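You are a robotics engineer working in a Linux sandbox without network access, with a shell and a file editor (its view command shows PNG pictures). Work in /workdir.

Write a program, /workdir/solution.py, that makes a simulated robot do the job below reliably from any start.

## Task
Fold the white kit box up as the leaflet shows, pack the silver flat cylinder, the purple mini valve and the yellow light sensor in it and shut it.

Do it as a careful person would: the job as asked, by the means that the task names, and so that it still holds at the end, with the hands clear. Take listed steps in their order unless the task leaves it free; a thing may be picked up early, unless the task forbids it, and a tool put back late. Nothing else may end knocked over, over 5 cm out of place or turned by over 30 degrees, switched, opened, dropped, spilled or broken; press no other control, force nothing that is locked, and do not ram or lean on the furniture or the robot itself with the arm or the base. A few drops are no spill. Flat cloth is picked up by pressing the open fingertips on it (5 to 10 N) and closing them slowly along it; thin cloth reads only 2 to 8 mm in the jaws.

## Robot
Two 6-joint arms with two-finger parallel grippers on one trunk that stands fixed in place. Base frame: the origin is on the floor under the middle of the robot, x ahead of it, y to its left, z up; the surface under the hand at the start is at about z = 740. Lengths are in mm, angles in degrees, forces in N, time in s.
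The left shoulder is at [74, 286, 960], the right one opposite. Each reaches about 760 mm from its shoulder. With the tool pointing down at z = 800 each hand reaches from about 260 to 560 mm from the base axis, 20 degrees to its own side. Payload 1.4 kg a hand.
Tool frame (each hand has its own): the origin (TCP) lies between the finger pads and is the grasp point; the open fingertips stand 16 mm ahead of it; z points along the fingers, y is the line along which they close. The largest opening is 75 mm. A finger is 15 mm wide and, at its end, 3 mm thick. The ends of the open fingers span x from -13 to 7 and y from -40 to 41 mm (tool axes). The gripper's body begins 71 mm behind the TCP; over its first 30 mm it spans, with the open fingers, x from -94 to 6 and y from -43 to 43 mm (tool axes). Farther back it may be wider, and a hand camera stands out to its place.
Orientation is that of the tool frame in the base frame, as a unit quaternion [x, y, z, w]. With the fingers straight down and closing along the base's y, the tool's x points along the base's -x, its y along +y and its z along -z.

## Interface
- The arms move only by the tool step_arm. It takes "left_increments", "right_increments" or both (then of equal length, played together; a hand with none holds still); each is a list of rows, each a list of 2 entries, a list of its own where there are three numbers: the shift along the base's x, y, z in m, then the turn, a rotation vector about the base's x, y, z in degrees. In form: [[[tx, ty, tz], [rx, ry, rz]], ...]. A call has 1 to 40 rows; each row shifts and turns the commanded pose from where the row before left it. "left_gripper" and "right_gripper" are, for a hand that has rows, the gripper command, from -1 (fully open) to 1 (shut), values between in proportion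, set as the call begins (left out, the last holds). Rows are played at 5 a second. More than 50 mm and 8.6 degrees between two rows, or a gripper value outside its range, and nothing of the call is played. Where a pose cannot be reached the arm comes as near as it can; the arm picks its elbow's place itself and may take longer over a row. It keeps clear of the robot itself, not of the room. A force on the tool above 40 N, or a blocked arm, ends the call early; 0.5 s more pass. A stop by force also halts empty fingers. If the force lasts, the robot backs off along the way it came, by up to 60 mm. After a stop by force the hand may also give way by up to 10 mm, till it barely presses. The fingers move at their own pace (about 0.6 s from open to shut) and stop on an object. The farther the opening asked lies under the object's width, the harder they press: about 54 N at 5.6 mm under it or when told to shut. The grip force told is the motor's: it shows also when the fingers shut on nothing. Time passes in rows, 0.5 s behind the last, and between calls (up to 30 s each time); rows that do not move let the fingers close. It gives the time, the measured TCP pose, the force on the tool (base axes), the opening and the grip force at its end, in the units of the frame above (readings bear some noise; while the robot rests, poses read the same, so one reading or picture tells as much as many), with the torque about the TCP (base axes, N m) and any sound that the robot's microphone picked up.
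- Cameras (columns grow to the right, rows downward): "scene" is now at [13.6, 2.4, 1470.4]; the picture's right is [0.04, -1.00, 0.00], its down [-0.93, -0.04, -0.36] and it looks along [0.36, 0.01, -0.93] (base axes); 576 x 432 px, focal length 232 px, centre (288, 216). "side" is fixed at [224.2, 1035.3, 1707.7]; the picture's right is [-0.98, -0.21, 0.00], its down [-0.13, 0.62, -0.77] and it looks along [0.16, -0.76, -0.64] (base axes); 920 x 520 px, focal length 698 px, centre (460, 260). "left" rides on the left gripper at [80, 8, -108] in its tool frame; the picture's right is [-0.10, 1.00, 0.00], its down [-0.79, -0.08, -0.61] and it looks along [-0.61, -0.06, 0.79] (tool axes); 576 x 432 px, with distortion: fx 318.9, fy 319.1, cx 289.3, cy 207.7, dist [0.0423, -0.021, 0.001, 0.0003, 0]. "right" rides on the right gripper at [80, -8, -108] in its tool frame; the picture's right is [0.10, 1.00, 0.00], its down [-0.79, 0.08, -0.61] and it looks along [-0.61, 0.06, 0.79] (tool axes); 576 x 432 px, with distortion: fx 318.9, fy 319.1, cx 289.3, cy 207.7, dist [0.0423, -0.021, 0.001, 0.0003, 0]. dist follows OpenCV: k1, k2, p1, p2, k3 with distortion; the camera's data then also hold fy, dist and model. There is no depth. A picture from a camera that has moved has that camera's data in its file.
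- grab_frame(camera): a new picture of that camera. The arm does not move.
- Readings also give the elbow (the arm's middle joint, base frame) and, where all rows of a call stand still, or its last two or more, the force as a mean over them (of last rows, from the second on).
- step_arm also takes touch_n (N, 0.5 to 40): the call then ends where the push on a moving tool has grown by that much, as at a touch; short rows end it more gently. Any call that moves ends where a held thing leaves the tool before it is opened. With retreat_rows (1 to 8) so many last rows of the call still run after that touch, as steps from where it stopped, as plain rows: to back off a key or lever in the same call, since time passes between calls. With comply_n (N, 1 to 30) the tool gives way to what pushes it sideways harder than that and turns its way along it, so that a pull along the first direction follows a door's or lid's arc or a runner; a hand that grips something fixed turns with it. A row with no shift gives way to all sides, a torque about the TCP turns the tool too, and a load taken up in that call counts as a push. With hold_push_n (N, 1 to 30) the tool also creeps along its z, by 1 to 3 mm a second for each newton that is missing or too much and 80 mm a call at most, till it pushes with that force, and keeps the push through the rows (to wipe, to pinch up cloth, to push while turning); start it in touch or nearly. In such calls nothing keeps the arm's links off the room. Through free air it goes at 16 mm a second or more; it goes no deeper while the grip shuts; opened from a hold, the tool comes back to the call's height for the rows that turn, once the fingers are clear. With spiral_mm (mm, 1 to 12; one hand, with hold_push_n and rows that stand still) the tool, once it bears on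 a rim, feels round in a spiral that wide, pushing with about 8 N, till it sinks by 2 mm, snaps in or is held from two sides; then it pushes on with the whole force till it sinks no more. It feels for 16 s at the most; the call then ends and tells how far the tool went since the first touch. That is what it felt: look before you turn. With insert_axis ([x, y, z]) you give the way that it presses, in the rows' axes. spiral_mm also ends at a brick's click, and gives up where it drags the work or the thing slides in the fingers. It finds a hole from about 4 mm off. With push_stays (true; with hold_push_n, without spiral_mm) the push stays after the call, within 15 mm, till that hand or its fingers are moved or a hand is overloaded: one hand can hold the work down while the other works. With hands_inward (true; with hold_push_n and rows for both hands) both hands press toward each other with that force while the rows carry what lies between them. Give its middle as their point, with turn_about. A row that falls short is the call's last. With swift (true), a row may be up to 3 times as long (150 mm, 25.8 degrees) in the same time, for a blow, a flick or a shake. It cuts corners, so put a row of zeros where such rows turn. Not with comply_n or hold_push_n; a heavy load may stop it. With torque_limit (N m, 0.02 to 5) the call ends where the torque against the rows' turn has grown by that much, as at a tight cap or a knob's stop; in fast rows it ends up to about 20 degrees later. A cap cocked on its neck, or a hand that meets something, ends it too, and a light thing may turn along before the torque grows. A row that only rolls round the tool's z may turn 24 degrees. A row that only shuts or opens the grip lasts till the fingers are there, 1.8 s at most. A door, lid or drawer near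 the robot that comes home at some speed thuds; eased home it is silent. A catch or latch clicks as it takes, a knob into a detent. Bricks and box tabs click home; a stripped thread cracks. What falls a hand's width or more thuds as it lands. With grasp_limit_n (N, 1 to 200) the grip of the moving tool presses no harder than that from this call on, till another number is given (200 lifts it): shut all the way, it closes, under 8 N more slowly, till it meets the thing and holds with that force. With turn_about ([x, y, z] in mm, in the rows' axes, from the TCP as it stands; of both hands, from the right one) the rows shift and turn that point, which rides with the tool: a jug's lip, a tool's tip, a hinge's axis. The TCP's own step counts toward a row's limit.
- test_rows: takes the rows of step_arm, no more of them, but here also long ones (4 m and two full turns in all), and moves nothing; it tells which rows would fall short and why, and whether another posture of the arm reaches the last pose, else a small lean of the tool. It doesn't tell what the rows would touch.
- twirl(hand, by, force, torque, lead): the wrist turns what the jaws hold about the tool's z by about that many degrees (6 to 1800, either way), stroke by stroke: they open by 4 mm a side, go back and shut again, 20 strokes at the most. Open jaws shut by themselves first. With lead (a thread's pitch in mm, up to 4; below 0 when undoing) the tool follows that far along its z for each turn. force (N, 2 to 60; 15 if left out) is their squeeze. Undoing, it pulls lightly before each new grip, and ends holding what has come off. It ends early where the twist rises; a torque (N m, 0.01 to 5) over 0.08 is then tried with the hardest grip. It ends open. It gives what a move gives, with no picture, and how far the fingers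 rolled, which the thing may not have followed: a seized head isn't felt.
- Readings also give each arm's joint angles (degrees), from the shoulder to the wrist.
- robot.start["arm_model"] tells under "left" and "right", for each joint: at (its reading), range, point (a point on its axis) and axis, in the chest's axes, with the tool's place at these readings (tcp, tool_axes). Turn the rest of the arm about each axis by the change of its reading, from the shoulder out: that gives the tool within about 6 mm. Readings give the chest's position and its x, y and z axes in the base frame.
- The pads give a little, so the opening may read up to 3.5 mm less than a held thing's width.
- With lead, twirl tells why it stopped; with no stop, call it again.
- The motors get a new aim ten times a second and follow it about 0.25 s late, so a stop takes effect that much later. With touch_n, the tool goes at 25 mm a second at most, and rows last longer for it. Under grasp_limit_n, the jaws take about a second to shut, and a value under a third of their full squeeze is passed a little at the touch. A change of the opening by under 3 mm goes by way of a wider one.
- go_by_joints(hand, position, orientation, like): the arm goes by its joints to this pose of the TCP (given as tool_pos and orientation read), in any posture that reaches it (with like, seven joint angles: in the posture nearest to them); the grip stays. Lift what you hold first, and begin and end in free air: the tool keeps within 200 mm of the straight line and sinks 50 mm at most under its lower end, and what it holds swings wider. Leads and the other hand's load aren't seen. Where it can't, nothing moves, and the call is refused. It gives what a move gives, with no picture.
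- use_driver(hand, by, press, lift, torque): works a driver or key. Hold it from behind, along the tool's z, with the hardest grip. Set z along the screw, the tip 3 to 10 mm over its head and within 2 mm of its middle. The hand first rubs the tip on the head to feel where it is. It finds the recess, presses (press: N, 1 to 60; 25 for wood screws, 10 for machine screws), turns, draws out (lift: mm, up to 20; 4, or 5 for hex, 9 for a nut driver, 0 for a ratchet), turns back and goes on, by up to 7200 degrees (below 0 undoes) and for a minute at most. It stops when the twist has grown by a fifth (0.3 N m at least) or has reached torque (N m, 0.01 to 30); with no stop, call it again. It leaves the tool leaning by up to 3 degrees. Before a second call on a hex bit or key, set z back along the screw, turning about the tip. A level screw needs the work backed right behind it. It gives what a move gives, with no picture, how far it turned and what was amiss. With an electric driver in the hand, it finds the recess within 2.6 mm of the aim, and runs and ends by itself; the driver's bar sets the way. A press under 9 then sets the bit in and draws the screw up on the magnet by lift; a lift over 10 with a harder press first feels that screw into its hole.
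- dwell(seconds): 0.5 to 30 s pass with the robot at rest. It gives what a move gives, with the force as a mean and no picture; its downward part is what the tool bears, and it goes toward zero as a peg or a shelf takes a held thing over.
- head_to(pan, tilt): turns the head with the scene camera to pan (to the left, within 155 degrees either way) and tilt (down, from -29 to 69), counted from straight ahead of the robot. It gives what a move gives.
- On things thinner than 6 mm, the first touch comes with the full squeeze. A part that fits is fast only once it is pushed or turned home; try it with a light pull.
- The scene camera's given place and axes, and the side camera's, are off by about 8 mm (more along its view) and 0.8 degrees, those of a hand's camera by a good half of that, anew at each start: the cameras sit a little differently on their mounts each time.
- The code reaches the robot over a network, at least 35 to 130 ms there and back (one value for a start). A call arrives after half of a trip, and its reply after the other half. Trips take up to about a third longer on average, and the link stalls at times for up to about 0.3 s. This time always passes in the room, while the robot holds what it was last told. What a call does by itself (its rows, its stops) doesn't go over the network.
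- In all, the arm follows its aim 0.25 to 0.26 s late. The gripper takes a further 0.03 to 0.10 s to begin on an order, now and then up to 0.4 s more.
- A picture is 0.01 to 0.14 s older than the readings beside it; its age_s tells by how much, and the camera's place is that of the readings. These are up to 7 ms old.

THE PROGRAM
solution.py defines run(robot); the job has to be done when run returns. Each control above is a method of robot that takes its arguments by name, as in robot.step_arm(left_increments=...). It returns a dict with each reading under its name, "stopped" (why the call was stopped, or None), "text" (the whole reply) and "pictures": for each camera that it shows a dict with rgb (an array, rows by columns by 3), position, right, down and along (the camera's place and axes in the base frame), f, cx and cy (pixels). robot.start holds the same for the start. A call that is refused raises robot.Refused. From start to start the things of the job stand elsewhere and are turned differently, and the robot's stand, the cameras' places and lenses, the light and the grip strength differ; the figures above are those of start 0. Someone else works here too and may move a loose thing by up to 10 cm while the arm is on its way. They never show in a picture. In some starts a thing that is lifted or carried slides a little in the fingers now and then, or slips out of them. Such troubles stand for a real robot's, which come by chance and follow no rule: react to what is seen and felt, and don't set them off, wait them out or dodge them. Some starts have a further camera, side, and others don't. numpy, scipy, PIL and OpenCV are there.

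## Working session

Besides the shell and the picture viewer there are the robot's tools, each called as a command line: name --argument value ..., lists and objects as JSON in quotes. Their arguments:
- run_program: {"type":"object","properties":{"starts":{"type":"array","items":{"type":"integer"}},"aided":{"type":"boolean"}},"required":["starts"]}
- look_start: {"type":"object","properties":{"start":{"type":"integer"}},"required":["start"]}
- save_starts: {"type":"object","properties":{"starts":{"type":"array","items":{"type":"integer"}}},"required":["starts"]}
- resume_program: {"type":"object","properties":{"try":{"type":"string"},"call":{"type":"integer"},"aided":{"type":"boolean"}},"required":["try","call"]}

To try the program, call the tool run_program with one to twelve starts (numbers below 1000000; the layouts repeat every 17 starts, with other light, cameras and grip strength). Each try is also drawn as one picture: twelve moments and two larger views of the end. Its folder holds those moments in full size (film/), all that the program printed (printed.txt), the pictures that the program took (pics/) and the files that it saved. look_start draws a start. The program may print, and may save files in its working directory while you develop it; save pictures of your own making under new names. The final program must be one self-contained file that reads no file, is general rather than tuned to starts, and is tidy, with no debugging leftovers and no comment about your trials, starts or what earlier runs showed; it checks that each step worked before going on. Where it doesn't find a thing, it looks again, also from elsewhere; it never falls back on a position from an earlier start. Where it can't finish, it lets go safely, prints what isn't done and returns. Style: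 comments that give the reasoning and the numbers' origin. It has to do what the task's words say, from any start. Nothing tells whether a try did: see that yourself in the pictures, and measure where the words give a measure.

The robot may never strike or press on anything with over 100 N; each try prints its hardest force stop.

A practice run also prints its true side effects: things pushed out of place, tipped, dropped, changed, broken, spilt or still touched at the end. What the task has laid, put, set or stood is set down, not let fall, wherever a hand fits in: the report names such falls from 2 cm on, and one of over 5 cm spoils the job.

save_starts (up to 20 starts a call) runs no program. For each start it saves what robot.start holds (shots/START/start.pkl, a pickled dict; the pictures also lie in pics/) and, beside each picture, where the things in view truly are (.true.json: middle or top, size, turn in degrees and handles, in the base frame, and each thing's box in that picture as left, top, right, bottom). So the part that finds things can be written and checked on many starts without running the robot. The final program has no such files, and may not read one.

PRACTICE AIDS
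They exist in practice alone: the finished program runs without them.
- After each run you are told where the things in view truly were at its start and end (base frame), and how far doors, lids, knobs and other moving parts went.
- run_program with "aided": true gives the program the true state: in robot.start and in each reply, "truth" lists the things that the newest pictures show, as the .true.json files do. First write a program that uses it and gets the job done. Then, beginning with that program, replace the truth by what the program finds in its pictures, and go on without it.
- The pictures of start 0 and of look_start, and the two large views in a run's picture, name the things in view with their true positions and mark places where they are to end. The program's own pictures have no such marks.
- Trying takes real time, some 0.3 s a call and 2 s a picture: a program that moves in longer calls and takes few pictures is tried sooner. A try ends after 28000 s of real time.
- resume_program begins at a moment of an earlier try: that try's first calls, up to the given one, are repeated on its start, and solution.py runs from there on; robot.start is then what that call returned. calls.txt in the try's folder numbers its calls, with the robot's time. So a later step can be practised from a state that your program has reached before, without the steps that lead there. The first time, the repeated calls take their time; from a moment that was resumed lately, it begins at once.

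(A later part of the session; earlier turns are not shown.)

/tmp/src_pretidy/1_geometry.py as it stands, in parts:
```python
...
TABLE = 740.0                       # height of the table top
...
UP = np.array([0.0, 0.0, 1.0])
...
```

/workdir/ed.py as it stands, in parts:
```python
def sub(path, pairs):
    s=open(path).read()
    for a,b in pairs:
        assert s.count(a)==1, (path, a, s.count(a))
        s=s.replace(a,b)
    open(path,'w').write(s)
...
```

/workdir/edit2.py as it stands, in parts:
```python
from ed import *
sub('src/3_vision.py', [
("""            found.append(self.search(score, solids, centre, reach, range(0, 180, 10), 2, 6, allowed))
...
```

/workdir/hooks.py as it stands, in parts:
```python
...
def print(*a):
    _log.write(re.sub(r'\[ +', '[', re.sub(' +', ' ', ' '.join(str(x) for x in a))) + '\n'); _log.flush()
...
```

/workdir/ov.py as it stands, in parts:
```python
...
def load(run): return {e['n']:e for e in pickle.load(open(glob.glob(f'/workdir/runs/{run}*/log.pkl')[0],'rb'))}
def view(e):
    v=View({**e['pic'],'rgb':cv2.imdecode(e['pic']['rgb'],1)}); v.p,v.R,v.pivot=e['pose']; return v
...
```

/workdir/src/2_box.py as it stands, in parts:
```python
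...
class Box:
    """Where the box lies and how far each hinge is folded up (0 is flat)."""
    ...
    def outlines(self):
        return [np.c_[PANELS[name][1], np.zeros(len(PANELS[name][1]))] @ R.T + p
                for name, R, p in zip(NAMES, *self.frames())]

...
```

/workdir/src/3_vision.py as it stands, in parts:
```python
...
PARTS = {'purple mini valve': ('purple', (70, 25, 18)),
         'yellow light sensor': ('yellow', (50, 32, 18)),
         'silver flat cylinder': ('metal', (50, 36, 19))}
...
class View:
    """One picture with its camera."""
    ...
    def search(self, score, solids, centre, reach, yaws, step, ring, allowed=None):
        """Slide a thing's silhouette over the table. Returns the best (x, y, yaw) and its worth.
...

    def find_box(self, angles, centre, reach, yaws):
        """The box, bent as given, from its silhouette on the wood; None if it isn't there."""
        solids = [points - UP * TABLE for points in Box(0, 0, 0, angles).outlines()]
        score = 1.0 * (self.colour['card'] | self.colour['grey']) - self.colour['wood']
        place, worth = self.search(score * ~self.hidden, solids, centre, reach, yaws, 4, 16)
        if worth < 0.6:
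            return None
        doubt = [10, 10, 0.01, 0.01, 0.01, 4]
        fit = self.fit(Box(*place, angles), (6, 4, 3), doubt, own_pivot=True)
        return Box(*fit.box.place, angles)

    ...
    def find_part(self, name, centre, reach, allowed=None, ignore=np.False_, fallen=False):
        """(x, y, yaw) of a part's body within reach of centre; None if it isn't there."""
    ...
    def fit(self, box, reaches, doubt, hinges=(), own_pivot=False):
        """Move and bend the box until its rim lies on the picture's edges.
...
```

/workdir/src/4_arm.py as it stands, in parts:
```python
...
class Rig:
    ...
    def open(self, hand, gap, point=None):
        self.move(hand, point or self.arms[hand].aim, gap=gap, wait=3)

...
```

```bash
cd /workdir && export OMP_NUM_THREADS=1 && python3 - <<'EOF'
from ed import *
sub('src/3_vision.py',[
('''    def find_box(self, angles, centre, reach, yaws):
        """The box, bent as given, from its silhouette on the wood; None if it isn't there."""
        solids = [points - UP * TABLE for points in Box(0, 0, 0, angles).outlines()]
        score = 1.0 * (self.colour['card'] | self.colour['grey']) - self.colour['wood']
        place, worth = self.search(score * ~self.hidden, solids, centre, reach, yaws, 4, 16)
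        if worth < 0.6:
''','''    def find_box(self, shapes, centre, reach, yaws):
        """The box, bent in one of these ways, from its silhouette on the wood; None if it isn't
        there."""
        score = 1.0 * (self.colour['card'] | self.colour['grey']) - self.colour['wood']
        found = []
        for angles in shapes:
            solids = [points - UP * TABLE for points in Box(0, 0, 0, angles).outlines()]
            found.append((*self.search(score * ~self.hidden, solids, centre, reach, yaws, 4, 16),
                          angles))
        place, worth, angles = max(found, key=lambda each: each[1])
        if worth < 0.6:
'''),
])
EOF
cat > t_find.py <<'EOF'
from ov import *
import glob,pickle,sys,json,time
LIDS=((0,0),(22,21),(43,14),(47,47),(88,94))
def test(tag,v,place,angles,true):
    t=time.time(); out=[]
    score=1.0*(v.colour['card']|v.colour['grey'])-v.colour['wood']
    for b,l in LIDS:
        a={**angles,'back':b,'lid':l}
        solids=[p-UP*TABLE for p in Box(0,0,0,a).outlines()]
        pl,w=v.search(score*~v.hidden,solids,place[:2],150,place[2]+np.arange(-45,45,3),4,16); out.append((w,pl,a))
    w,pl,a=max(out,key=lambda e:e[0])
    f=v.fit(Box(*pl,a),(6,4,3),[10,10,.01,.01,.01,4],own_pivot=True)
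    seen=[v.find_part(n,place[:2],90) is not None for n in list(PARTS)[:2]]
    print(tag,[round(o[0],2) for o in out],(a['back'],a['lid']),'err',np.round(pl-true),np.round(f.box.place-true,1),seen,round(time.time()-t,1))
if __name__=='__main__':
  for f in sorted(glob.glob('runs/06[79]*/log.pkl')+glob.glob('runs/066_start59/log.pkl')):
    L=pickle.load(open(f,'rb'))
    for e in L:
        if e['cam']=='scene' and 'shut' in e['tag']:
            test((f[5:16],e['n']),view(e),e['box'][0],e['box'][1],np.array(e['truth']['box'][:3]))
  e=[e for e in pickle.load(open('runs/069_start77/log.pkl','rb')) if 'shut' in e['tag']][0]
  for n in ('537','573'):
    v=View({**e['pic'],'rgb':cv2.imread(f'runs/068_start77/pics/{n}_scene.png')[...,::-1]}); v.p,v.R,v.pivot=e['pose']
    test(n,v,e['box'][0],{**e['box'][1],'flap':52},np.array([412,-98,16]))
EOF
python3 t_find.py
```

```text
('066_start59', 474) [np.float32(0.81), np.float32(1.19), np.float32(0.99), np.float32(0.83), np.float32(1.04)] (22, 21) err [-1. -3. -0.] [-1.3 -1.9  0.3] [True, True] 0.6
('066_start59', 522) [np.float32(0.41), np.float32(0.41), np.float32(0.59), np.float32(1.19), np.float32(0.97)] (47, 47) err [-2. -5.  0.] [ 0.1 -2.3  0.2] [True, True] 0.6
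('066_start59', 524) [np.float32(0.38), np.float32(0.41), np.float32(0.59), np.float32(1.18), np.float32(0.97)] (47, 47) err [-4. -2.  0.] [-0.1 -2.1  0.4] [True, True] 0.6
('066_start59', 568) [np.float32(0.41), np.float32(0.41), np.float32(0.59), np.float32(1.19), np.float32(0.97)] (47, 47) err [-1. -6.  0.] [ 0.1 -1.7  0.2] [True, True] 0.6
('066_start59', 570) [np.float32(0.38), np.float32(0.42), np.float32(0.6), np.float32(1.19), np.float32(0.97)] (47, 47) err [-3. -2.  0.] [ 0.  -1.6  0.6] [True, True] 0.6
('066_start59', 610) [np.float32(0.28), np.float32(0.37), np.float32(0.62), np.float32(0.86), np.float32(1.32)] (88, 94) err [-4. -5. -0.] [-0.6 -2.2 -0. ] [False, False] 0.5
('067_start63', 496) [np.float32(0.84), np.float32(1.12), np.float32(0.95), np.float32(0.83), np.float32(0.99)] (22, 21) err [-1.  3.  3.] [-2.9  0.5  1.3] [True, True] 0.6
('067_start63', 534) [np.float32(0.24), np.float32(0.34), np.float32(0.56), np.float32(0.8), np.float32(1.22)] (88, 94) err [-7. -5.  0.] [-1.3 -1.7  0.6] [False, False] 0.5
('067_start63', 542) [np.float32(0.24), np.float32(0.35), np.float32(0.56), np.float32(0.8), np.float32(1.21)] (88, 94) err [-4. -4.  0.] [-1.4 -2.1  0.6] [False, False] 0.5
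('067_start64', 505) [np.float32(0.82), np.float32(1.18), np.float32(0.97), np.float32(0.85), np.float32(1.04)] (22, 21) err [-1.  2. -0.] [-1.3  1.8  0.2] [True, True] 0.4
('067_start64', 547) [np.float32(0.27), np.float32(0.36), np.float32(0.59), np.float32(0.82), np.float32(1.28)] (88, 94) err [-2. -1.  1.] [ 0.3 -0.4  0.1] [False, False] 0.4
('067_start64', 557) [np.float32(0.26), np.float32(0.37), np.float32(0.59), np.float32(0.82), np.float32(1.27)] (88, 94) err [-6. -4. -0.] [ 0.3 -0.3  0.1] [False, False] 0.5
('067_start65', 498) [np.float32(0.73), np.float32(1.09), np.float32(0.95), np.float32(0.84), np.float32(0.91)] (22, 21) err [ 0. -1.  1.] [ 1.3  0.6 -0. ] [True, True] 0.6
('067_start65', 542) [np.float32(0.7), np.float32(0.69), np.float32(0.69), np.float32(0.76), np.float32(1.17)] (88, 94) err [-4. -2. -1.] [ 1.8  0.4 -0.6] [False, False] 0.5
('067_start65', 553) [np.float32(0.71), np.float32(0.69), np.float32(0.69), np.float32(0.77), np.float32(1.17)] (88, 94) err [ 1.  0. -1.] [ 2.7  0.8 -0.3] [False, False] 0.5
('067_start65', 555) [np.float32(0.71), np.float32(0.69), np.float32(0.69), np.float32(0.76), np.float32(1.17)] (88, 94) err [-1.  1. -1.] [ 2.6  0.2 -0.7] [False, False] 0.5
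('067_start65', 566) [np.float32(0.71), np.float32(0.7), np.float32(0.69), np.float32(0.76), np.float32(1.16)] (88, 94) err [-3. -1. -1.] [ 3.1 -0.7 -1. ] [False, False] 0.5
('067_start66', 552) [np.float32(0.77), np.float32(1.16), np.float32(1.01), np.float32(0.84), np.float32(1.02)] (22, 21) err [-0. -1.  0.] [-0.2  2.6 -0.7] [True, True] 0.6
('067_start66', 596) [np.float32(0.28), np.float32(0.38), np.float32(0.6), np.float32(0.84), np.float32(1.28)] (88, 94) err [-4. -1.  0.] [1.8 1.8 0.3] [False, False] 0.5
('067_start66', 607) [np.float32(0.28), np.float32(0.38), np.float32(0.61), np.float32(0.83), np.float32(1.28)] (88, 94) err [-1.  2.  0.] [1.7 1.7 0.3] [False, False] 0.5
('067_start67', 496) [np.float32(0.82), np.float32(1.17), np.float32(0.96), np.float32(0.85), np.float32(1.02)] (22, 21) err [-4.  0.  1.] [-1.1  0.8  1.2] [True, True] 0.6
('067_start67', 536) [np.float32(0.26), np.float32(0.36), np.float32(0.58), np.float32(0.81), np.float32(1.26)] (88, 94) err [-4. -5.  3.] [ 0.  -0.8 -0.2] [False, False] 0.5
('067_start67', 546) [np.float32(0.25), np.float32(0.36), np.float32(0.58), np.float32(0.81), np.float32(1.27)] (88, 94) err [-7. -5. -1.] [-0.  -0.8 -0.3] [False, False] 0.5
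('067_start68', 461) [np.float32(0.8), np.float32(1.18), np.float32(0.97), np.float32(0.85), np.float32(1.02)] (22, 21) err [-2.  3.  1.] [1.8 4.1 1. ] [True, True] 0.6
('067_start68', 507) [np.float32(0.27), np.float32(0.35), np.float32(0.58), np.float32(0.82), np.float32(1.25)] (88, 94) err [2. 1. 0.] [2.8 3.  0.7] [False, False] 0.5
('067_start68', 516) [np.float32(0.28), np.float32(0.36), np.float32(0.59), np.float32(0.81), np.float32(1.25)] (88, 94) err [1. 2. 0.] [2.8 3.  0.6] [False, False] 0.5
('067_start69', 469) [np.float32(0.8), np.float32(1.15), np.float32(0.97), np.float32(0.84), np.float32(0.99)] (22, 21) err [-3.  4.  1.] [-2.1  3.3  0.8] [True, True] 0.5
('067_start69', 504) [np.float32(0.34), np.float32(0.35), np.float32(0.57), np.float32(0.8), np.float32(1.25)] (88, 94) err [-2. -1.  0.] [-0.8  1.1  0.3] [False, False] 0.4
('067_start69', 512) [np.float32(0.35), np.float32(0.37), np.float32(0.58), np.float32(0.79), np.float32(1.25)] (88, 94) err [-3. -1. -0.] [-0.8  1.1  0.3] [False, False] 0.4
('067_start69', 514) [np.float32(0.34), np.float32(0.37), np.float32(0.57), np.float32(0.79), np.float32(1.25)] (88, 94) err [-8. -3.  0.] [-0.8  1.1  0.3] [False, False] 0.5
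('067_start69', 566) [np.float32(0.25), np.float32(0.35), np.float32(0.52), np.float32(0.8), np.float32(1.27)] (88, 94) err [-7. -2. -0.] [-0.4  1.2  0.1] [False, False] 0.4
('067_start69', 574) [np.float32(0.28), np.float32(0.34), np.float32(0.54), np.float32(0.82), np.float32(1.27)] (88, 94) err [-2. -0.  1.] [-0.4  1.3  0.1] [False, False] 0.4
('067_start70', 512) [np.float32(0.82), np.float32(1.16), np.float32(0.96), np.float32(0.82), np.float32(1.01)] (22, 21) err [-2.  2.  1.] [0.3 2.5 0.9] [True, True] 0.5
('067_start70', 549) [np.float32(0.29), np.float32(0.34), np.float32(0.59), np.float32(0.81), np.float32(1.25)] (88, 94) err [ 1. -2. -0.] [ 3.6 -1.  -0.6] [False, False] 0.4
('067_start70', 560) [np.float32(0.29), np.float32(0.35), np.float32(0.59), np.float32(0.81), np.float32(1.25)] (88, 94) err [-2. -4. -0.] [ 3.7 -1.4 -0.4] [False, False] 0.4
('067_start71', 485) [np.float32(0.77), np.float32(1.12), np.float32(0.94), np.float32(0.86), np.float32(1.0)] (22, 21) err [ -3. -10.  -1.] [-2.2 -4.9 -0.5] [True, True] 0.5
('067_start71', 522) [np.float32(0.41), np.float32(0.42), np.float32(0.57), np.float32(0.8), np.float32(1.25)] (88, 94) err [ -6. -10.  -1.] [-2.5 -8.  -1.1] [False, False] 0.4
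('067_start71', 531) [np.float32(0.4), np.float32(0.42), np.float32(0.57), np.float32(0.8), np.float32(1.24)] (88, 94) err [-5. -8. -2.] [-2.9 -9.  -2. ] [False, False] 0.5
('067_start72', 475) [np.float32(0.79), np.float32(1.15), np.float32(0.98), np.float32(0.82), np.float32(0.99)] (22, 21) err [-1. -8. -1.] [-0.5 -5.3 -1. ] [True, True] 0.6
('067_start72', 515) [np.float32(0.39), np.float32(0.41), np.float32(0.58), np.float32(0.81), np.float32(1.25)] (88, 94) err [-1. -6. -1.] [-0.8 -5.1 -0.7] [False, False] 0.5
('067_start72', 523) [np.float32(0.4), np.float32(0.41), np.float32(0.58), np.float32(0.81), np.float32(1.26)] (88, 94) err [-4. -5. -1.] [-1.  -5.  -0.7] [False, False] 0.6
('067_start73', 484) [np.float32(0.82), np.float32(1.17), np.float32(0.97), np.float32(0.84), np.float32(1.02)] (22, 21) err [-6. -1.  0.] [-3.   0.4  0.6] [True, True] 0.6
('067_start73', 527) [np.float32(0.26), np.float32(0.35), np.float32(0.6), np.float32(0.83), np.float32(1.27)] (88, 94) err [-7. -5.  2.] [-0.5 -2.3 -1.2] [False, False] 0.5
('067_start73', 538) [np.float32(0.27), np.float32(0.35), np.float32(0.6), np.float32(0.82), np.float32(1.27)] (88, 94) err [-7. -5.  2.] [-0.6 -2.4 -1.1] [False, False] 0.5
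('067_start74', 542) [np.float32(0.81), np.float32(1.14), np.float32(0.94), np.float32(0.85), np.float32(0.99)] (22, 21) err [-7. -1. -1.] [-3.1  3.2 -0.1] [True, True] 0.4
('067_start74', 584) [np.float32(0.57), np.float32(0.57), np.float32(0.59), np.float32(0.9), np.float32(1.24)] (88, 94) err [-6. -5. -1.] [ 0.5 -3.2 -1.1] [False, False] 0.4
('067_start74', 595) [np.float32(0.59), np.float32(0.58), np.float32(0.6), np.float32(0.89), np.float32(1.23)] (88, 94) err [-6. -5. -1.] [ 0.2 -3.3 -1.1] [False, False] 0.4
('069_start77', 490) [np.float32(0.76), np.float32(1.12), np.float32(0.93), np.float32(0.85), np.float32(0.93)] (22, 21) err [ 1. -7. -0.] [ 0.5 -1.9 -0.4] [True, True] 0.6
('069_start77', 532) [np.float32(0.66), np.float32(0.66), np.float32(0.66), np.float32(0.75), np.float32(1.19)] (88, 94) err [-7. -7. -0.] [ 0.6 -3.9 -0.1] [False, False] 0.5
('069_start77', 542) [np.float32(0.66), np.float32(0.66), np.float32(0.66), np.float32(0.76), np.float32(1.18)] (88, 94) err [-1. -5. -1.] [ 0.7 -3.8 -0.2] [False, False] 0.5
('069_start79', 510) [np.float32(0.79), np.float32(1.1), np.float32(0.92), np.float32(0.84), np.float32(0.98)] (22, 21) err [3. 4. 2.] [2.9 4.2 2.1] [True, True] 0.6
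('069_start79', 555) [np.float32(0.38), np.float32(0.41), np.float32(0.56), np.float32(0.79), np.float32(1.24)] (88, 94) err [4. 1. 0.] [4.5 3.4 0.6] [False, False] 0.5
('069_start79', 566) [np.float32(0.38), np.float32(0.41), np.float32(0.56), np.float32(0.79), np.float32(1.23)] (88, 94) err [5. 4. 1.] [4.6 3.4 0.5] [False, False] 0.5
('069_start83', 563) [np.float32(0.78), np.float32(1.16), np.float32(0.99), np.float32(0.84), np.float32(1.01)] (22, 21) err [-1. -1. -0.] [-0.   2.2 -0.2] [True, True] 0.6
('069_start83', 602) [np.float32(0.27), np.float32(0.37), np.float32(0.59), np.float32(0.82), np.float32(1.26)] (88, 94) err [-1.  2. -0.] [ 1.4  0.8 -0.9] [False, False] 0.5
('069_start83', 612) [np.float32(0.27), np.float32(0.37), np.float32(0.6), np.float32(0.81), np.float32(1.26)] (88, 94) err [-2.  1. -1.] [ 1.4  1.  -0.7] [False, False] 0.5
537 [np.float32(0.75), np.float32(1.13), np.float32(0.94), np.float32(0.84), np.float32(0.93)] (22, 21) err [-3. -6. -0.] [-1.2 -3.4  0.5] [True, True] 0.6
573 [np.float32(0.68), np.float32(0.68), np.float32(0.65), np.float32(0.85), np.float32(0.9)] (88, 94) err [-7. -6. -0.] [-0.7 -4.   0.2] [True, True] 0.6
```

```bash
cd /workdir && for r in runs/067* runs/069*; do echo $r $(grep "shut/pin" $r/log.txt | tail -3 | sed -E 's/.*r(\[[^]]*\]) e[^F]*(F\[[^]]*\]).*/\1\2/' | tr '\n' ' ') $(grep "shut/tuck_flap.*l\[" $r/log.txt | grep -E "F\[[-0-9]+ [-0-9]+ -(1[0-9]|2[0-9])\]" | head -1| sed -E 's/.*(l\[[^]]*\]) e[^F]*(F\[[^]]*\]).*/\1\2/'); done; grep -B12 -A6 "beyond the reach" runs/069_start83/log.txt | cut -c1-170; grep -B9 -A12 "has landed" runs/069_start79/log.txt | cut -c1-170
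```

```text
runs/067_start63 [0 -46 65]F[0 0 -1] [-4 -46 46]F[0 0 -7] [-4 -46 46]F[0 0 -14] l[-2 87 8]F[1 -4 -18]
runs/067_start64 [1 -45 64]F[0 0 -1] [-3 -46 45]F[0 1 -7] [-3 -46 45]F[1 0 -15] l[-1 90 8]F[0 -4 -18]
runs/067_start65 [-1 -46 64]F[0 1 4] [-6 -46 44]F[0 0 -5] [-6 -45 44]F[1 0 -15] l[2 90 8]F[0 -2 -15]
runs/067_start66 [-2 -46 62]F[0 0 2] [-5 -46 45]F[0 0 -6] [-4 -45 46]F[0 0 -14] l[2 89 10]F[0 -5 -19]
runs/067_start67 [0 -46 64]F[0 1 -1] [-6 -46 46]F[0 1 -7] [-5 -45 46]F[0 0 -14] l[-3 91 7]F[0 -2 -14]
runs/067_start68 [-1 -45 64]F[0 0 -2] [-6 -45 45]F[0 1 -7] [-6 -44 45]F[0 0 -14] l[-1 88 8]F[0 0 -11]
runs/067_start69 [-1 -46 64]F[0 0 -1] [-5 -47 46]F[0 1 -6] [-5 -47 47]F[0 0 -14] l[-1 88 7]F[0 -2 -15]
runs/067_start70 [2 -46 63]F[0 1 -1] [-5 -45 45]F[0 0 -8] [-4 -45 44]F[1 0 -16] l[3 89 8]F[0 -4 -17]
runs/067_start71 [0 -46 65]F[0 0 -1] [-6 -47 44]F[0 0 -5] [-7 -47 44]F[1 1 -15] l[-2 90 9]F[0 -1 -14]
runs/067_start72 [0 -46 64]F[0 1 -1] [-4 -46 46]F[0 1 -7] [-4 -47 46]F[0 0 -15] l[-5 88 9]F[1 -1 -15]
runs/067_start73 [-3 -45 63]F[1 0 0] [-4 -44 45]F[0 -1 -7] [-3 -44 45]F[1 -1 -16] l[-1 87 7]F[0 -2 -15]
runs/067_start74 [-1 -45 64]F[0 0 3] [-6 -46 44]F[0 0 -5] [-7 -47 44]F[1 0 -14] l[-2 91 7]F[0 -1 -13]
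runs/069_start77 [1 -45 64]F[0 0 0] [-4 -46 46]F[0 0 -6] [-4 -45 46]F[0 0 -13] l[2 90 10]F[0 -5 -19]
runs/069_start79 [-3 -45 63]F[0 0 1] [-3 -44 46]F[0 0 -7] [-3 -43 47]F[0 0 -14] l[-4 88 8]F[1 -2 -15]
runs/069_start83 [1 -46 63]F[0 1 1] [-4 -46 45]F[0 1 -5] [-4 -45 46]F[0 0 -14] l[1 88 10]F[0 -5 -19]
 491 pack/locate:1500 l[-69 76 204] e[2 1 -4] F[0 0 1] g75 
 492 pack/locate:1500 l[-90 741 230] e[3 3 0] F[0 0 -1] g75 
 493 PART yellow light sensor [264. 435. 114.] (263, 436, -67, 9)
 495 pack/pick:1523 l[11 569 52] e[-2 2 -3] F[0 0 -4] g75 
 496 PART yellow light sensor [263. 433. 114.] (263, 436, -67, 9)
 497 pack/pick:1523 l[9 558 29] e[-4 2 -3] F[0 -1 1] g56 
 498 pack/pick:1523 l[13 557 32] e[0 1 0] F[0 -1 0] g56 
 499 pack/pick:1523 l[7 555 4] e[-5 -1 4] F[1 0 -11] g56 
 500 pack/pick:1523 l[17 557 9] e[4 0 1] F[0 -1 -1] g56 
 501 pack/pick:1523 l[17 556 9] e[4 0 1] F[0 -1 4] g31 sensor=(267,438,-66,9)
 502 pack/pick:1523 l[16 555 29] e[3 -1 1] F[0 -1 1] g31 sensor=(266,437,-66,29)
 503 pack/put:1529 l[14 554 207] e[1 -3 -1] F[0 0 1] g31 sensor=(265,436,-66,208)
Beginning the step anew: a pose is beyond the reach of the left arm.
 504 let_go/put:2218 l[11 557 55] e[-2 1 -3] F[0 0 0] g31 sensor=(262,437,-66,55,'tilt',1)
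 505 let_go/put:2218 l[11 557 33] e[-2 1 -3] F[0 0 0] g31 sensor=(261,437,-66,33,'tilt',1)
 506 let_go/put:2218 l[12 556 35] e[-1 0 -1] F[0 0 0] g31 sensor=(262,437,-66,36)
 507 let_go/put:2218 l[5 555 9] e[-8 -1 1] F[1 1 -7] g31 sensor=(257,434,-66,9,'tilt',2)
 508 let_go/put:2218 l[5 555 4] e[-8 -1 -5] F[0 0 7] g41 sensor=(257,434,-66,9)
 509 let_go/put:2218 l[13 556 59] e[0 0 -1] F[0 0 2] g41 sensor=(264,438,-67,9)
 426 pack/locate:1500 r[-6 -16 199] e[0 2 0] F[0 0 0] g0 
 427 pack/locate:1500 r[-436 -361 230] e[2 0 0] F[0 0 -1] g75 
 428 PART purple mini valve [404. 522. 36.] (406, 513, 32, 9)
 429 pack/pick:1523 l[170 589 54] e[-1 -2 -1] F[0 1 -1] g74 valve=(378,466,32,9)
 430 PART purple mini valve [376. 470. 36.] (378, 466, 32, 9)
 431 pack/pick:1523 l[127 552 53] e[-2 2 -2] F[0 0 0] g74 
 432 PART purple mini valve [374. 472. 33.] (378, 466, 32, 9)
 433 pack/pick:1523 l[136 557 31] e[0 1 -1] F[0 0 -1] g49 
 434 pack/pick:1523 l[135 555 18] e[-1 -1 18] F[3 1 -16] g48 sensor=(374,413,38,9,'tilt',1)
Beginning the step anew: a finger has landed on the purple mini valve.
 435 let_go:2225 l[136 558 20] e[1 3 3] F[1 0 -6] g64 sensor=(379,409,38,9)
 436 let_go:2227 l[125 553 69] e[-1 0 -2] F[0 0 2] g64 
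 437 let_go/park:2228 l[126 553 197] e[0 0 -2] F[0 0 2] g64 
 438 let_go/park:2228 l[-82 740 232] e[2 3 2] F[0 0 -2] g75 
STEP 22 pack['purple mini valve'] call 439
 440 PART purple mini valve [376. 473. 36.] (378, 466, 32, 9)
 441 pack/pick:1523 l[127 555 54] e[-1 1 -1] F[0 0 -1] g75 
 442 PART purple mini valve [373. 471. 33.] (378, 466, 32, 9)
 443 pack/pick:1523 l[133 558 32] e[-1 1 0] F[0 0 0] g49 
 444 pack/pick:1523 l[130 558 2] e[-4 2 2] F[1 0 -6] g49 
 445 pack/pick:1523 l[129 557 5] e[-5 1 -2] F[0 0 0] g49 
 446 pack/pick:1523 l[130 557 7] e[-4 1 0] F[0 0 1] g27 valve=(377,467,32,9)
```

```bash
cd /workdir; wc -l src/*.py; cat src/5_bench.py
```

```text
   159 src/1_geometry.py
   150 src/2_box.py
   298 src/3_vision.py
   386 src/4_arm.py
   292 src/5_bench.py
   261 src/6_parts.py
   718 src/7_fold.py
  2264 total
# ---------------------------------------------------------------------------------------------
# Getting about, looking and calibrating
# ---------------------------------------------------------------------------------------------

# Out to the sides, the hands are clear of the work and of the scene camera's view of it.
PARK = {hand: (np.array([109, 576 * s, 970.0]), tool(80 * s)) for hand, s in SIDE.items()}
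# The first head pose shows the whole table; the others are for what is not seen from there.
HEAD_POSES = ((0, 60), (25, 55), (-25, 55), (0, 45), (0, 69))
TABLE_MIDDLE = np.array([450.0, 0.0])


class Bench:
    """The rig with what it knows of the table and the box."""

    def __init__(self, robot):
        self.rig = Rig(robot)
        self.box = self.table = self.head = None
        self.scene_mount = (ZERO, np.eye(3))    # the scene camera's error, in its own axes
        self.lies, self.rough_lies = [], []     # the blank's places during calibration
        self.pins = {}                          # hand: where it presses the box down

    def at(self, point, R=DOWN, force=ZERO):
        return self.box.at(point, R, force)

    def where(self, hand):
        """The working point, in the box's axes."""
        return self.box.local(self.rig.arms[hand].tip()[0])

    def room(self, hand, p, R, gap=75):
        """How freely the hand stands with its fingertips at p: the least of the degrees left to
        its joints and half the millimetres to the table, the leaflet, the plate and the box."""
        room = self.rig.arms[hand].readings(p, R, [0, 0, TIP])[1]
        if room < 0:
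            return room
        points = hand_points(gap) @ R.T + p - TIP * R[:, 2]
        clear = min(self.table.clearance(points), points[:, 2].min() - TABLE + 8,
                    self.box.distance(points) + 8)
        return min(room, clear / 2)

    def overhead(self, hand, p, R, height):
        """The pose lifted to a height, and drawn toward the shoulder if out of reach there."""
        inward = rot_z(heading(shoulder(hand) - p))[:, 0]
        for share, back in product((1, 0.75, 0.5), range(0, 240, 20)):
            lifted = np.r_[p[:2], max(p[2], TABLE + share * height)] + back * inward
            if self.rig.arms[hand].room(lifted, R) > 4:
                return lifted, R
        return p, R

    def lift_off(self, hand, height):
        """Commands that take off any push and then go up."""
        arm = self.rig.arms[hand]
        self.pins.pop(hand, None)
        p, R = arm.aim
        if p[2] > TABLE + height - 2 and not arm.force.any():
            return []
        return arm.line([(p, R), self.overhead(hand, p, R, min(height, p[2] - TABLE + 40)),
                         self.overhead(hand, p, R, height)])

    def rise(self, hand, height=90):
        commands = self.lift_off(hand, height)
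        if commands:
            self.rig.play({hand: commands})

    def travel(self, hand, point, gap=None, height=90):
        """Go up to a safe height, swing across, and come down to the point."""
        arm = self.rig.arms[hand]
        self.rise(hand, height)
        self.rig.anchor(hand)
        above = self.overhead(hand, *point[:2], height)
        commands = arm.swing(*above)
        if length(above[0] - point[0]) > 1:
            commands += arm.line([point])
        self.rig.play({hand: commands}, None if gap is None else {hand: gap})

    def safe_height(self):
        """40 mm over the highest card."""
        top = max(outline[:, 2].max() for outline in self.box.outlines()) if self.box else TABLE
        return max(130, top - TABLE + 40)

    def park(self, *hands):
        for hand in hands or SIDE:
            arm = self.rig.arms[hand]
            arm.use([0, 0, TIP])
            if length(arm.aim[0] - PARK[hand][0]) > 40:
                self.travel(hand, PARK[hand], 75, self.safe_height())

    def pin(self, hand, u, v, R, push, z=0):
        """Hold the box down with the shut fingers, on card that lies z above the table."""
        if self.pins.get(hand) == (u, v):
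            return
        self.rise(hand)
        self.rig.arms[hand].use([2, 0, TIP])
        self.travel(hand, self.at([u, v, 90], R), 0)
        self.rig.move(hand, self.at([u, v, z + 14], R))
        self.rig.settle(hand)
        self.rig.move(hand, self.at([u, v, z + 2], R), self.at([u, v, z + 3], R, -push * UP),
                      step=4)
        # Each millimetre that the card lies higher than thought adds about a newton.
        felt = self.where(hand)[2] - 1.5
        if abs(felt - z - 3) > 3:
            self.rig.move(hand, self.at([u, v, felt], R, -push * UP), step=4)
        self.pins[hand] = (u, v)

    def scene(self, head=HEAD_POSES[0]):
        if head != self.head:
            self.rig.robot.head_to(pan=head[0], tilt=head[1])
            self.rig.dwell(0.5)
            self.head = head
        view = self.rig.picture('scene')
        view.p, view.R = view.p + view.R @ self.scene_mount[0], view.R @ self.scene_mount[1]
        view.pivot = view.p if self.box is None else self.box.p
        return view

    def find_blank(self):
        """Find the flat blank anywhere on the table, and the table round it."""
        self.park()
        for head in HEAD_POSES:
            view = self.scene(head)
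            box = view.find_box(None, TABLE_MIDDLE, 400, range(0, 360, 4))
            if box:
                self.box, self.table = box, Table(view, box)
                return
        raise Setback('the blank is not in sight')

    def find_box(self):
        """Find the box again, bent as it was last seen, after it has been moved."""
        self.park()
        x, y, yaw = self.box.place
        for head in HEAD_POSES:
            reach, turn = (150, 45) if head == HEAD_POSES[0] else (300, 180)
            box = self.scene(head).find_box(self.box.angle, np.array([x, y]), reach,
                                            yaw + np.arange(-turn, turn, 3))
            if box:
                self.box = box
                return
        raise Setback('the box is not in sight')

    def look(self, camera, *guesses):
        """Correct the box's place from a picture, and measure the hinges named in the guesses.

        A fit only finds edges near its start, so the guesses list angles to start from.
        """
        view = self.scene() if camera == 'scene' else self.rig.picture(camera)
        hinges = sorted({name for guess in guesses for name in guess})
        starts = [dict(zip(guess, angles)) for guess in guesses or [{}]
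                  for angles in product(*map(np.atleast_1d, guess.values()))]
        reaches = (5, 3, 2, 2) if camera == 'scene' else (14, 8, 5, 3)
        doubt = [6, 6, 1.5, 0.3, 0.3, 2] + [8] * len(hinges)
        fit = max((view.fit(self.box.bent(start), reaches, doubt, hinges) for start in starts),
                  key=lambda each: each.support)
        if len(fit.hits) < 40 or fit.share < 0.3:
            raise Setback('the box is not where it was')
        self.box = Box(*fit.box.place, fit.box.angle)
        return self.box.angle

    def first_sights(self, hand):
        """Poses from which the hand's camera sees the blank's middle, wherever it lies."""
        middle = self.at([0, 70 + 50 * SIDE[hand], 0])[0]
        toward = heading(middle - shoulder(hand))
        poses = []
        for turn, roll in ((0, 0), (-35, 0), (35, 0), (0, 60), (0, -60), (-18, 30), (18, -30)):
            # The fingers leave the camera's view free round this line of the tool.
            options = [(middle - R @ [-30, 0, 150], R)
                       for R in (tool(toward + turn, tilt, roll) for tilt in (8, 16, 24, 32, 40))]
            poses += [pose for pose in options if self.room(hand, *pose) > 12][:1]
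        return poses[:4]

    def working_sights(self, hand):
        """Poses round the blank with the wrist turned as it will be in the folding."""
        s = SIDE[hand]
        poses = [(self.box.p + [u, 70 + s * v, z], R) for u, v, z, R in (
            (-40, 150, 190, tool(-40 * s, 5)), (60, 160, 110, tool(-90 * s, 20)),
            (-110, 150, 100, tool(-90 * s, 20)), (-60, 230, 80, rot_x(-45 * s) @ DOWN),
            (60, 200, 70, rot_x(-35 * s) @ DOWN), (-60, 60, 90, rot_x(-20 * s) @ DOWN),
            (0, 40, 110, tool(-45 * s, 25, 60 * s)), (-40, 170, 70, tool(-30 * s, -5)))]
        return [pose for pose in poses if self.room(hand, *pose) > 4]

    def calibrate(self, poses):
        """Fit both arms' errors, the blank's place and the scene camera to sights of the blank."""
        self.lies.append(self.box.place)
        self.rough_lies.append(self.box.place)
        for hand in ('right', 'left'):
            arm, planned, good = self.rig.arms[hand], poses(hand), 0
            for pose in planned:
                # Each sight corrects the arm's model, and with it the reach.
                if arm.room(*pose) < 0:
                    continue
                self.travel(hand, pose, 75, 70)
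                view = self.rig.picture(hand)
                # Before its first sight the wrist may be 6 degrees off, too far for one fit.
                turns = [(0, 0)] + [(4, 0), (-4, 0), (0, 4), (0, -4)] * (good == 0)
                fit = max((view.fit(self.box.moved(np.r_[ZERO, turn, 0], view.pivot),
                                    (30, 20, 14, 10, 6, 4, 3), [20, 20, 20, 5, 5, 5])
                           for turn in turns), key=lambda each: len(each.hits))
                if len(fit.hits) > 70 and fit.share > 0.55:
                    arm.add_sight(view, fit, len(self.lies) - 1)
                    self.adjust()
                    good += 1
            self.park(hand)
            if good < max(2, len(planned) / 2):
                raise Setback(f"the {hand} hand's camera does not make out the blank")
        view = self.scene()
        view.pivot = view.p
        fit = view.fit(self.box, (14, 9, 5, 3, 2), [8, 8, 12, 0.8, 0.8, 0.8])
        if fit.share < 0.6:
            raise Setback('the blank has moved')
        turn = self.box.R @ fit.box.R.T
        p, R = self.box.p + turn @ (view.p - fit.box.p), turn @ view.R
        shift, axes = self.scene_mount
        self.scene_mount = (shift + axes @ view.R.T @ (p - view.p), axes @ view.R.T @ R)
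        view.p, view.R = p, R
        self.table = Table(view, self.box)
        return True

    def adjust(self):
        arms, n = list(self.rig.arms.values()), len(ERROR_SIZES)

        def misfit(z):
            lies = z[2 * n:].reshape(-1, 3)
            terms = [arm.misfit(errors, lies) for arm, errors in zip(arms, (z[:n], z[n:2 * n]))]
            # The scene camera puts the blank within about 12 mm and 1.5 degrees.
            return np.hstack(terms + [((lies - self.rough_lies) / [12, 12, 1.5]).ravel()])

        # The robust loss, which discounts a bad sight, only converges from near the answer.
        z = least_squares(misfit, np.hstack([arm.errors for arm in arms] + self.lies),
                          method='lm', ftol=1e-3).x
        z = least_squares(misfit, z, x_scale='jac', loss='soft_l1', f_scale=2, max_nfev=4).x
        for arm, errors in zip(arms, (z[:n], z[n:2 * n])):
            arm.set_errors(errors)
        self.lies = list(z[2 * n:].reshape(-1, 3))
        self.box = Box(*self.lies[-1])

    def slide_spots(self, path):
        """For each hand, where and how it can best press on the blank all along its path."""
        def poses(hand, u, v, tilt, roll):
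            spots = [box.at([u, v, CARD])[0] for box in (path[0], path[len(path) // 2], path[-1])]
            return [(p, tool(heading(p - shoulder(hand)), tilt, roll)) for p in spots]

        def rated(hand, along):
            for option in product((0, -55, 55), along, (12, 24, 36), (80, -80, 0)):
                way = poses(hand, *option)
                room = min(min(self.room(hand, p + 8 * UP, R, 0),
                               self.rig.arms[hand].room(p + 60 * UP, R),
                               self.table.inside(*p[:2])[0] / 2, 12) for p, R in way)
                yield option, room, np.array([p + R @ WRIST for p, R in way])

        def merit(pair):
            # The wrists' housings meet when the wrists are about 150 mm apart. The table resists
            # a turn at the pressed panels' corners, so the fingers need a long lever between them.
            (left, left_room, left_wrist), (right, right_room, right_wrist) = pair
            apart = (length(left_wrist - right_wrist).min() - 165) / 3
            return min(left_room, right_room, apart, 7) + (left_room + right_room) / 10 + (
                left[1] - right[1] - left[2] - right[2]) / 60

        left, right = max(product(rated('left', (303, 250, 200, 160)),
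                                  rated('right', (-160, -105, -50))), key=merit)
        return {'left': left[0], 'right': right[0]}

    def slide(self, goal, within=7):
        """Slide the open blank to goal under both hands' shut fingers, which grip it better than
        the table does. Returns whether it lies there."""
        if self.lies_at(goal, within):
            return True
        start, arms = self.box.place, self.rig.arms
        way = np.r_[goal[:2] - start[:2], wrap(goal[2] - start[2])]
        count = int(length(way * [1, 1, 4]) / 15) + 3
        path = [Box(*(start + t * way)) for t in np.linspace(0, 1, count)]
        ways = {}
        for hand, (u, v, tilt, roll) in self.slide_spots(path).items():
            def axes(p):
                return tool(heading(p - shoulder(hand)), tilt, roll)

            self.pin(hand, u, v, self.box.R.T @ axes(self.at([u, v, 0])[0]), 8)
            spots = [box.at(self.where(hand) - UP)[0] for box in path]
            # The table drags with half the push, which would leave a soft arm 25 mm behind.
            ways[hand] = [(p, axes(p), 4 * (p - last) / max(length(p - last), 3) - 8 * UP)
                          for last, p in zip(spots, spots[1:])]
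        self.rig.play({hand: arms[hand].line(ways[hand], 15) for hand in SIDE})
        self.rig.insist(*SIDE, rounds=2)
        self.rig.play({hand: arm.line([(arm.tip()[0], arm.aim[1], -8 * UP)])
                       for hand, arm in arms.items()})
        self.box = Box(*goal, self.box.angle)
        for hand in SIDE:
            self.rise(hand)
        self.find_box()
        return self.lies_at(goal, within)

    def lies_at(self, goal, within):
        x, y, yaw = self.box.place - goal
        return abs(x) < within and abs(y) < 2 * within and abs(wrap(yaw)) < within / 3
```

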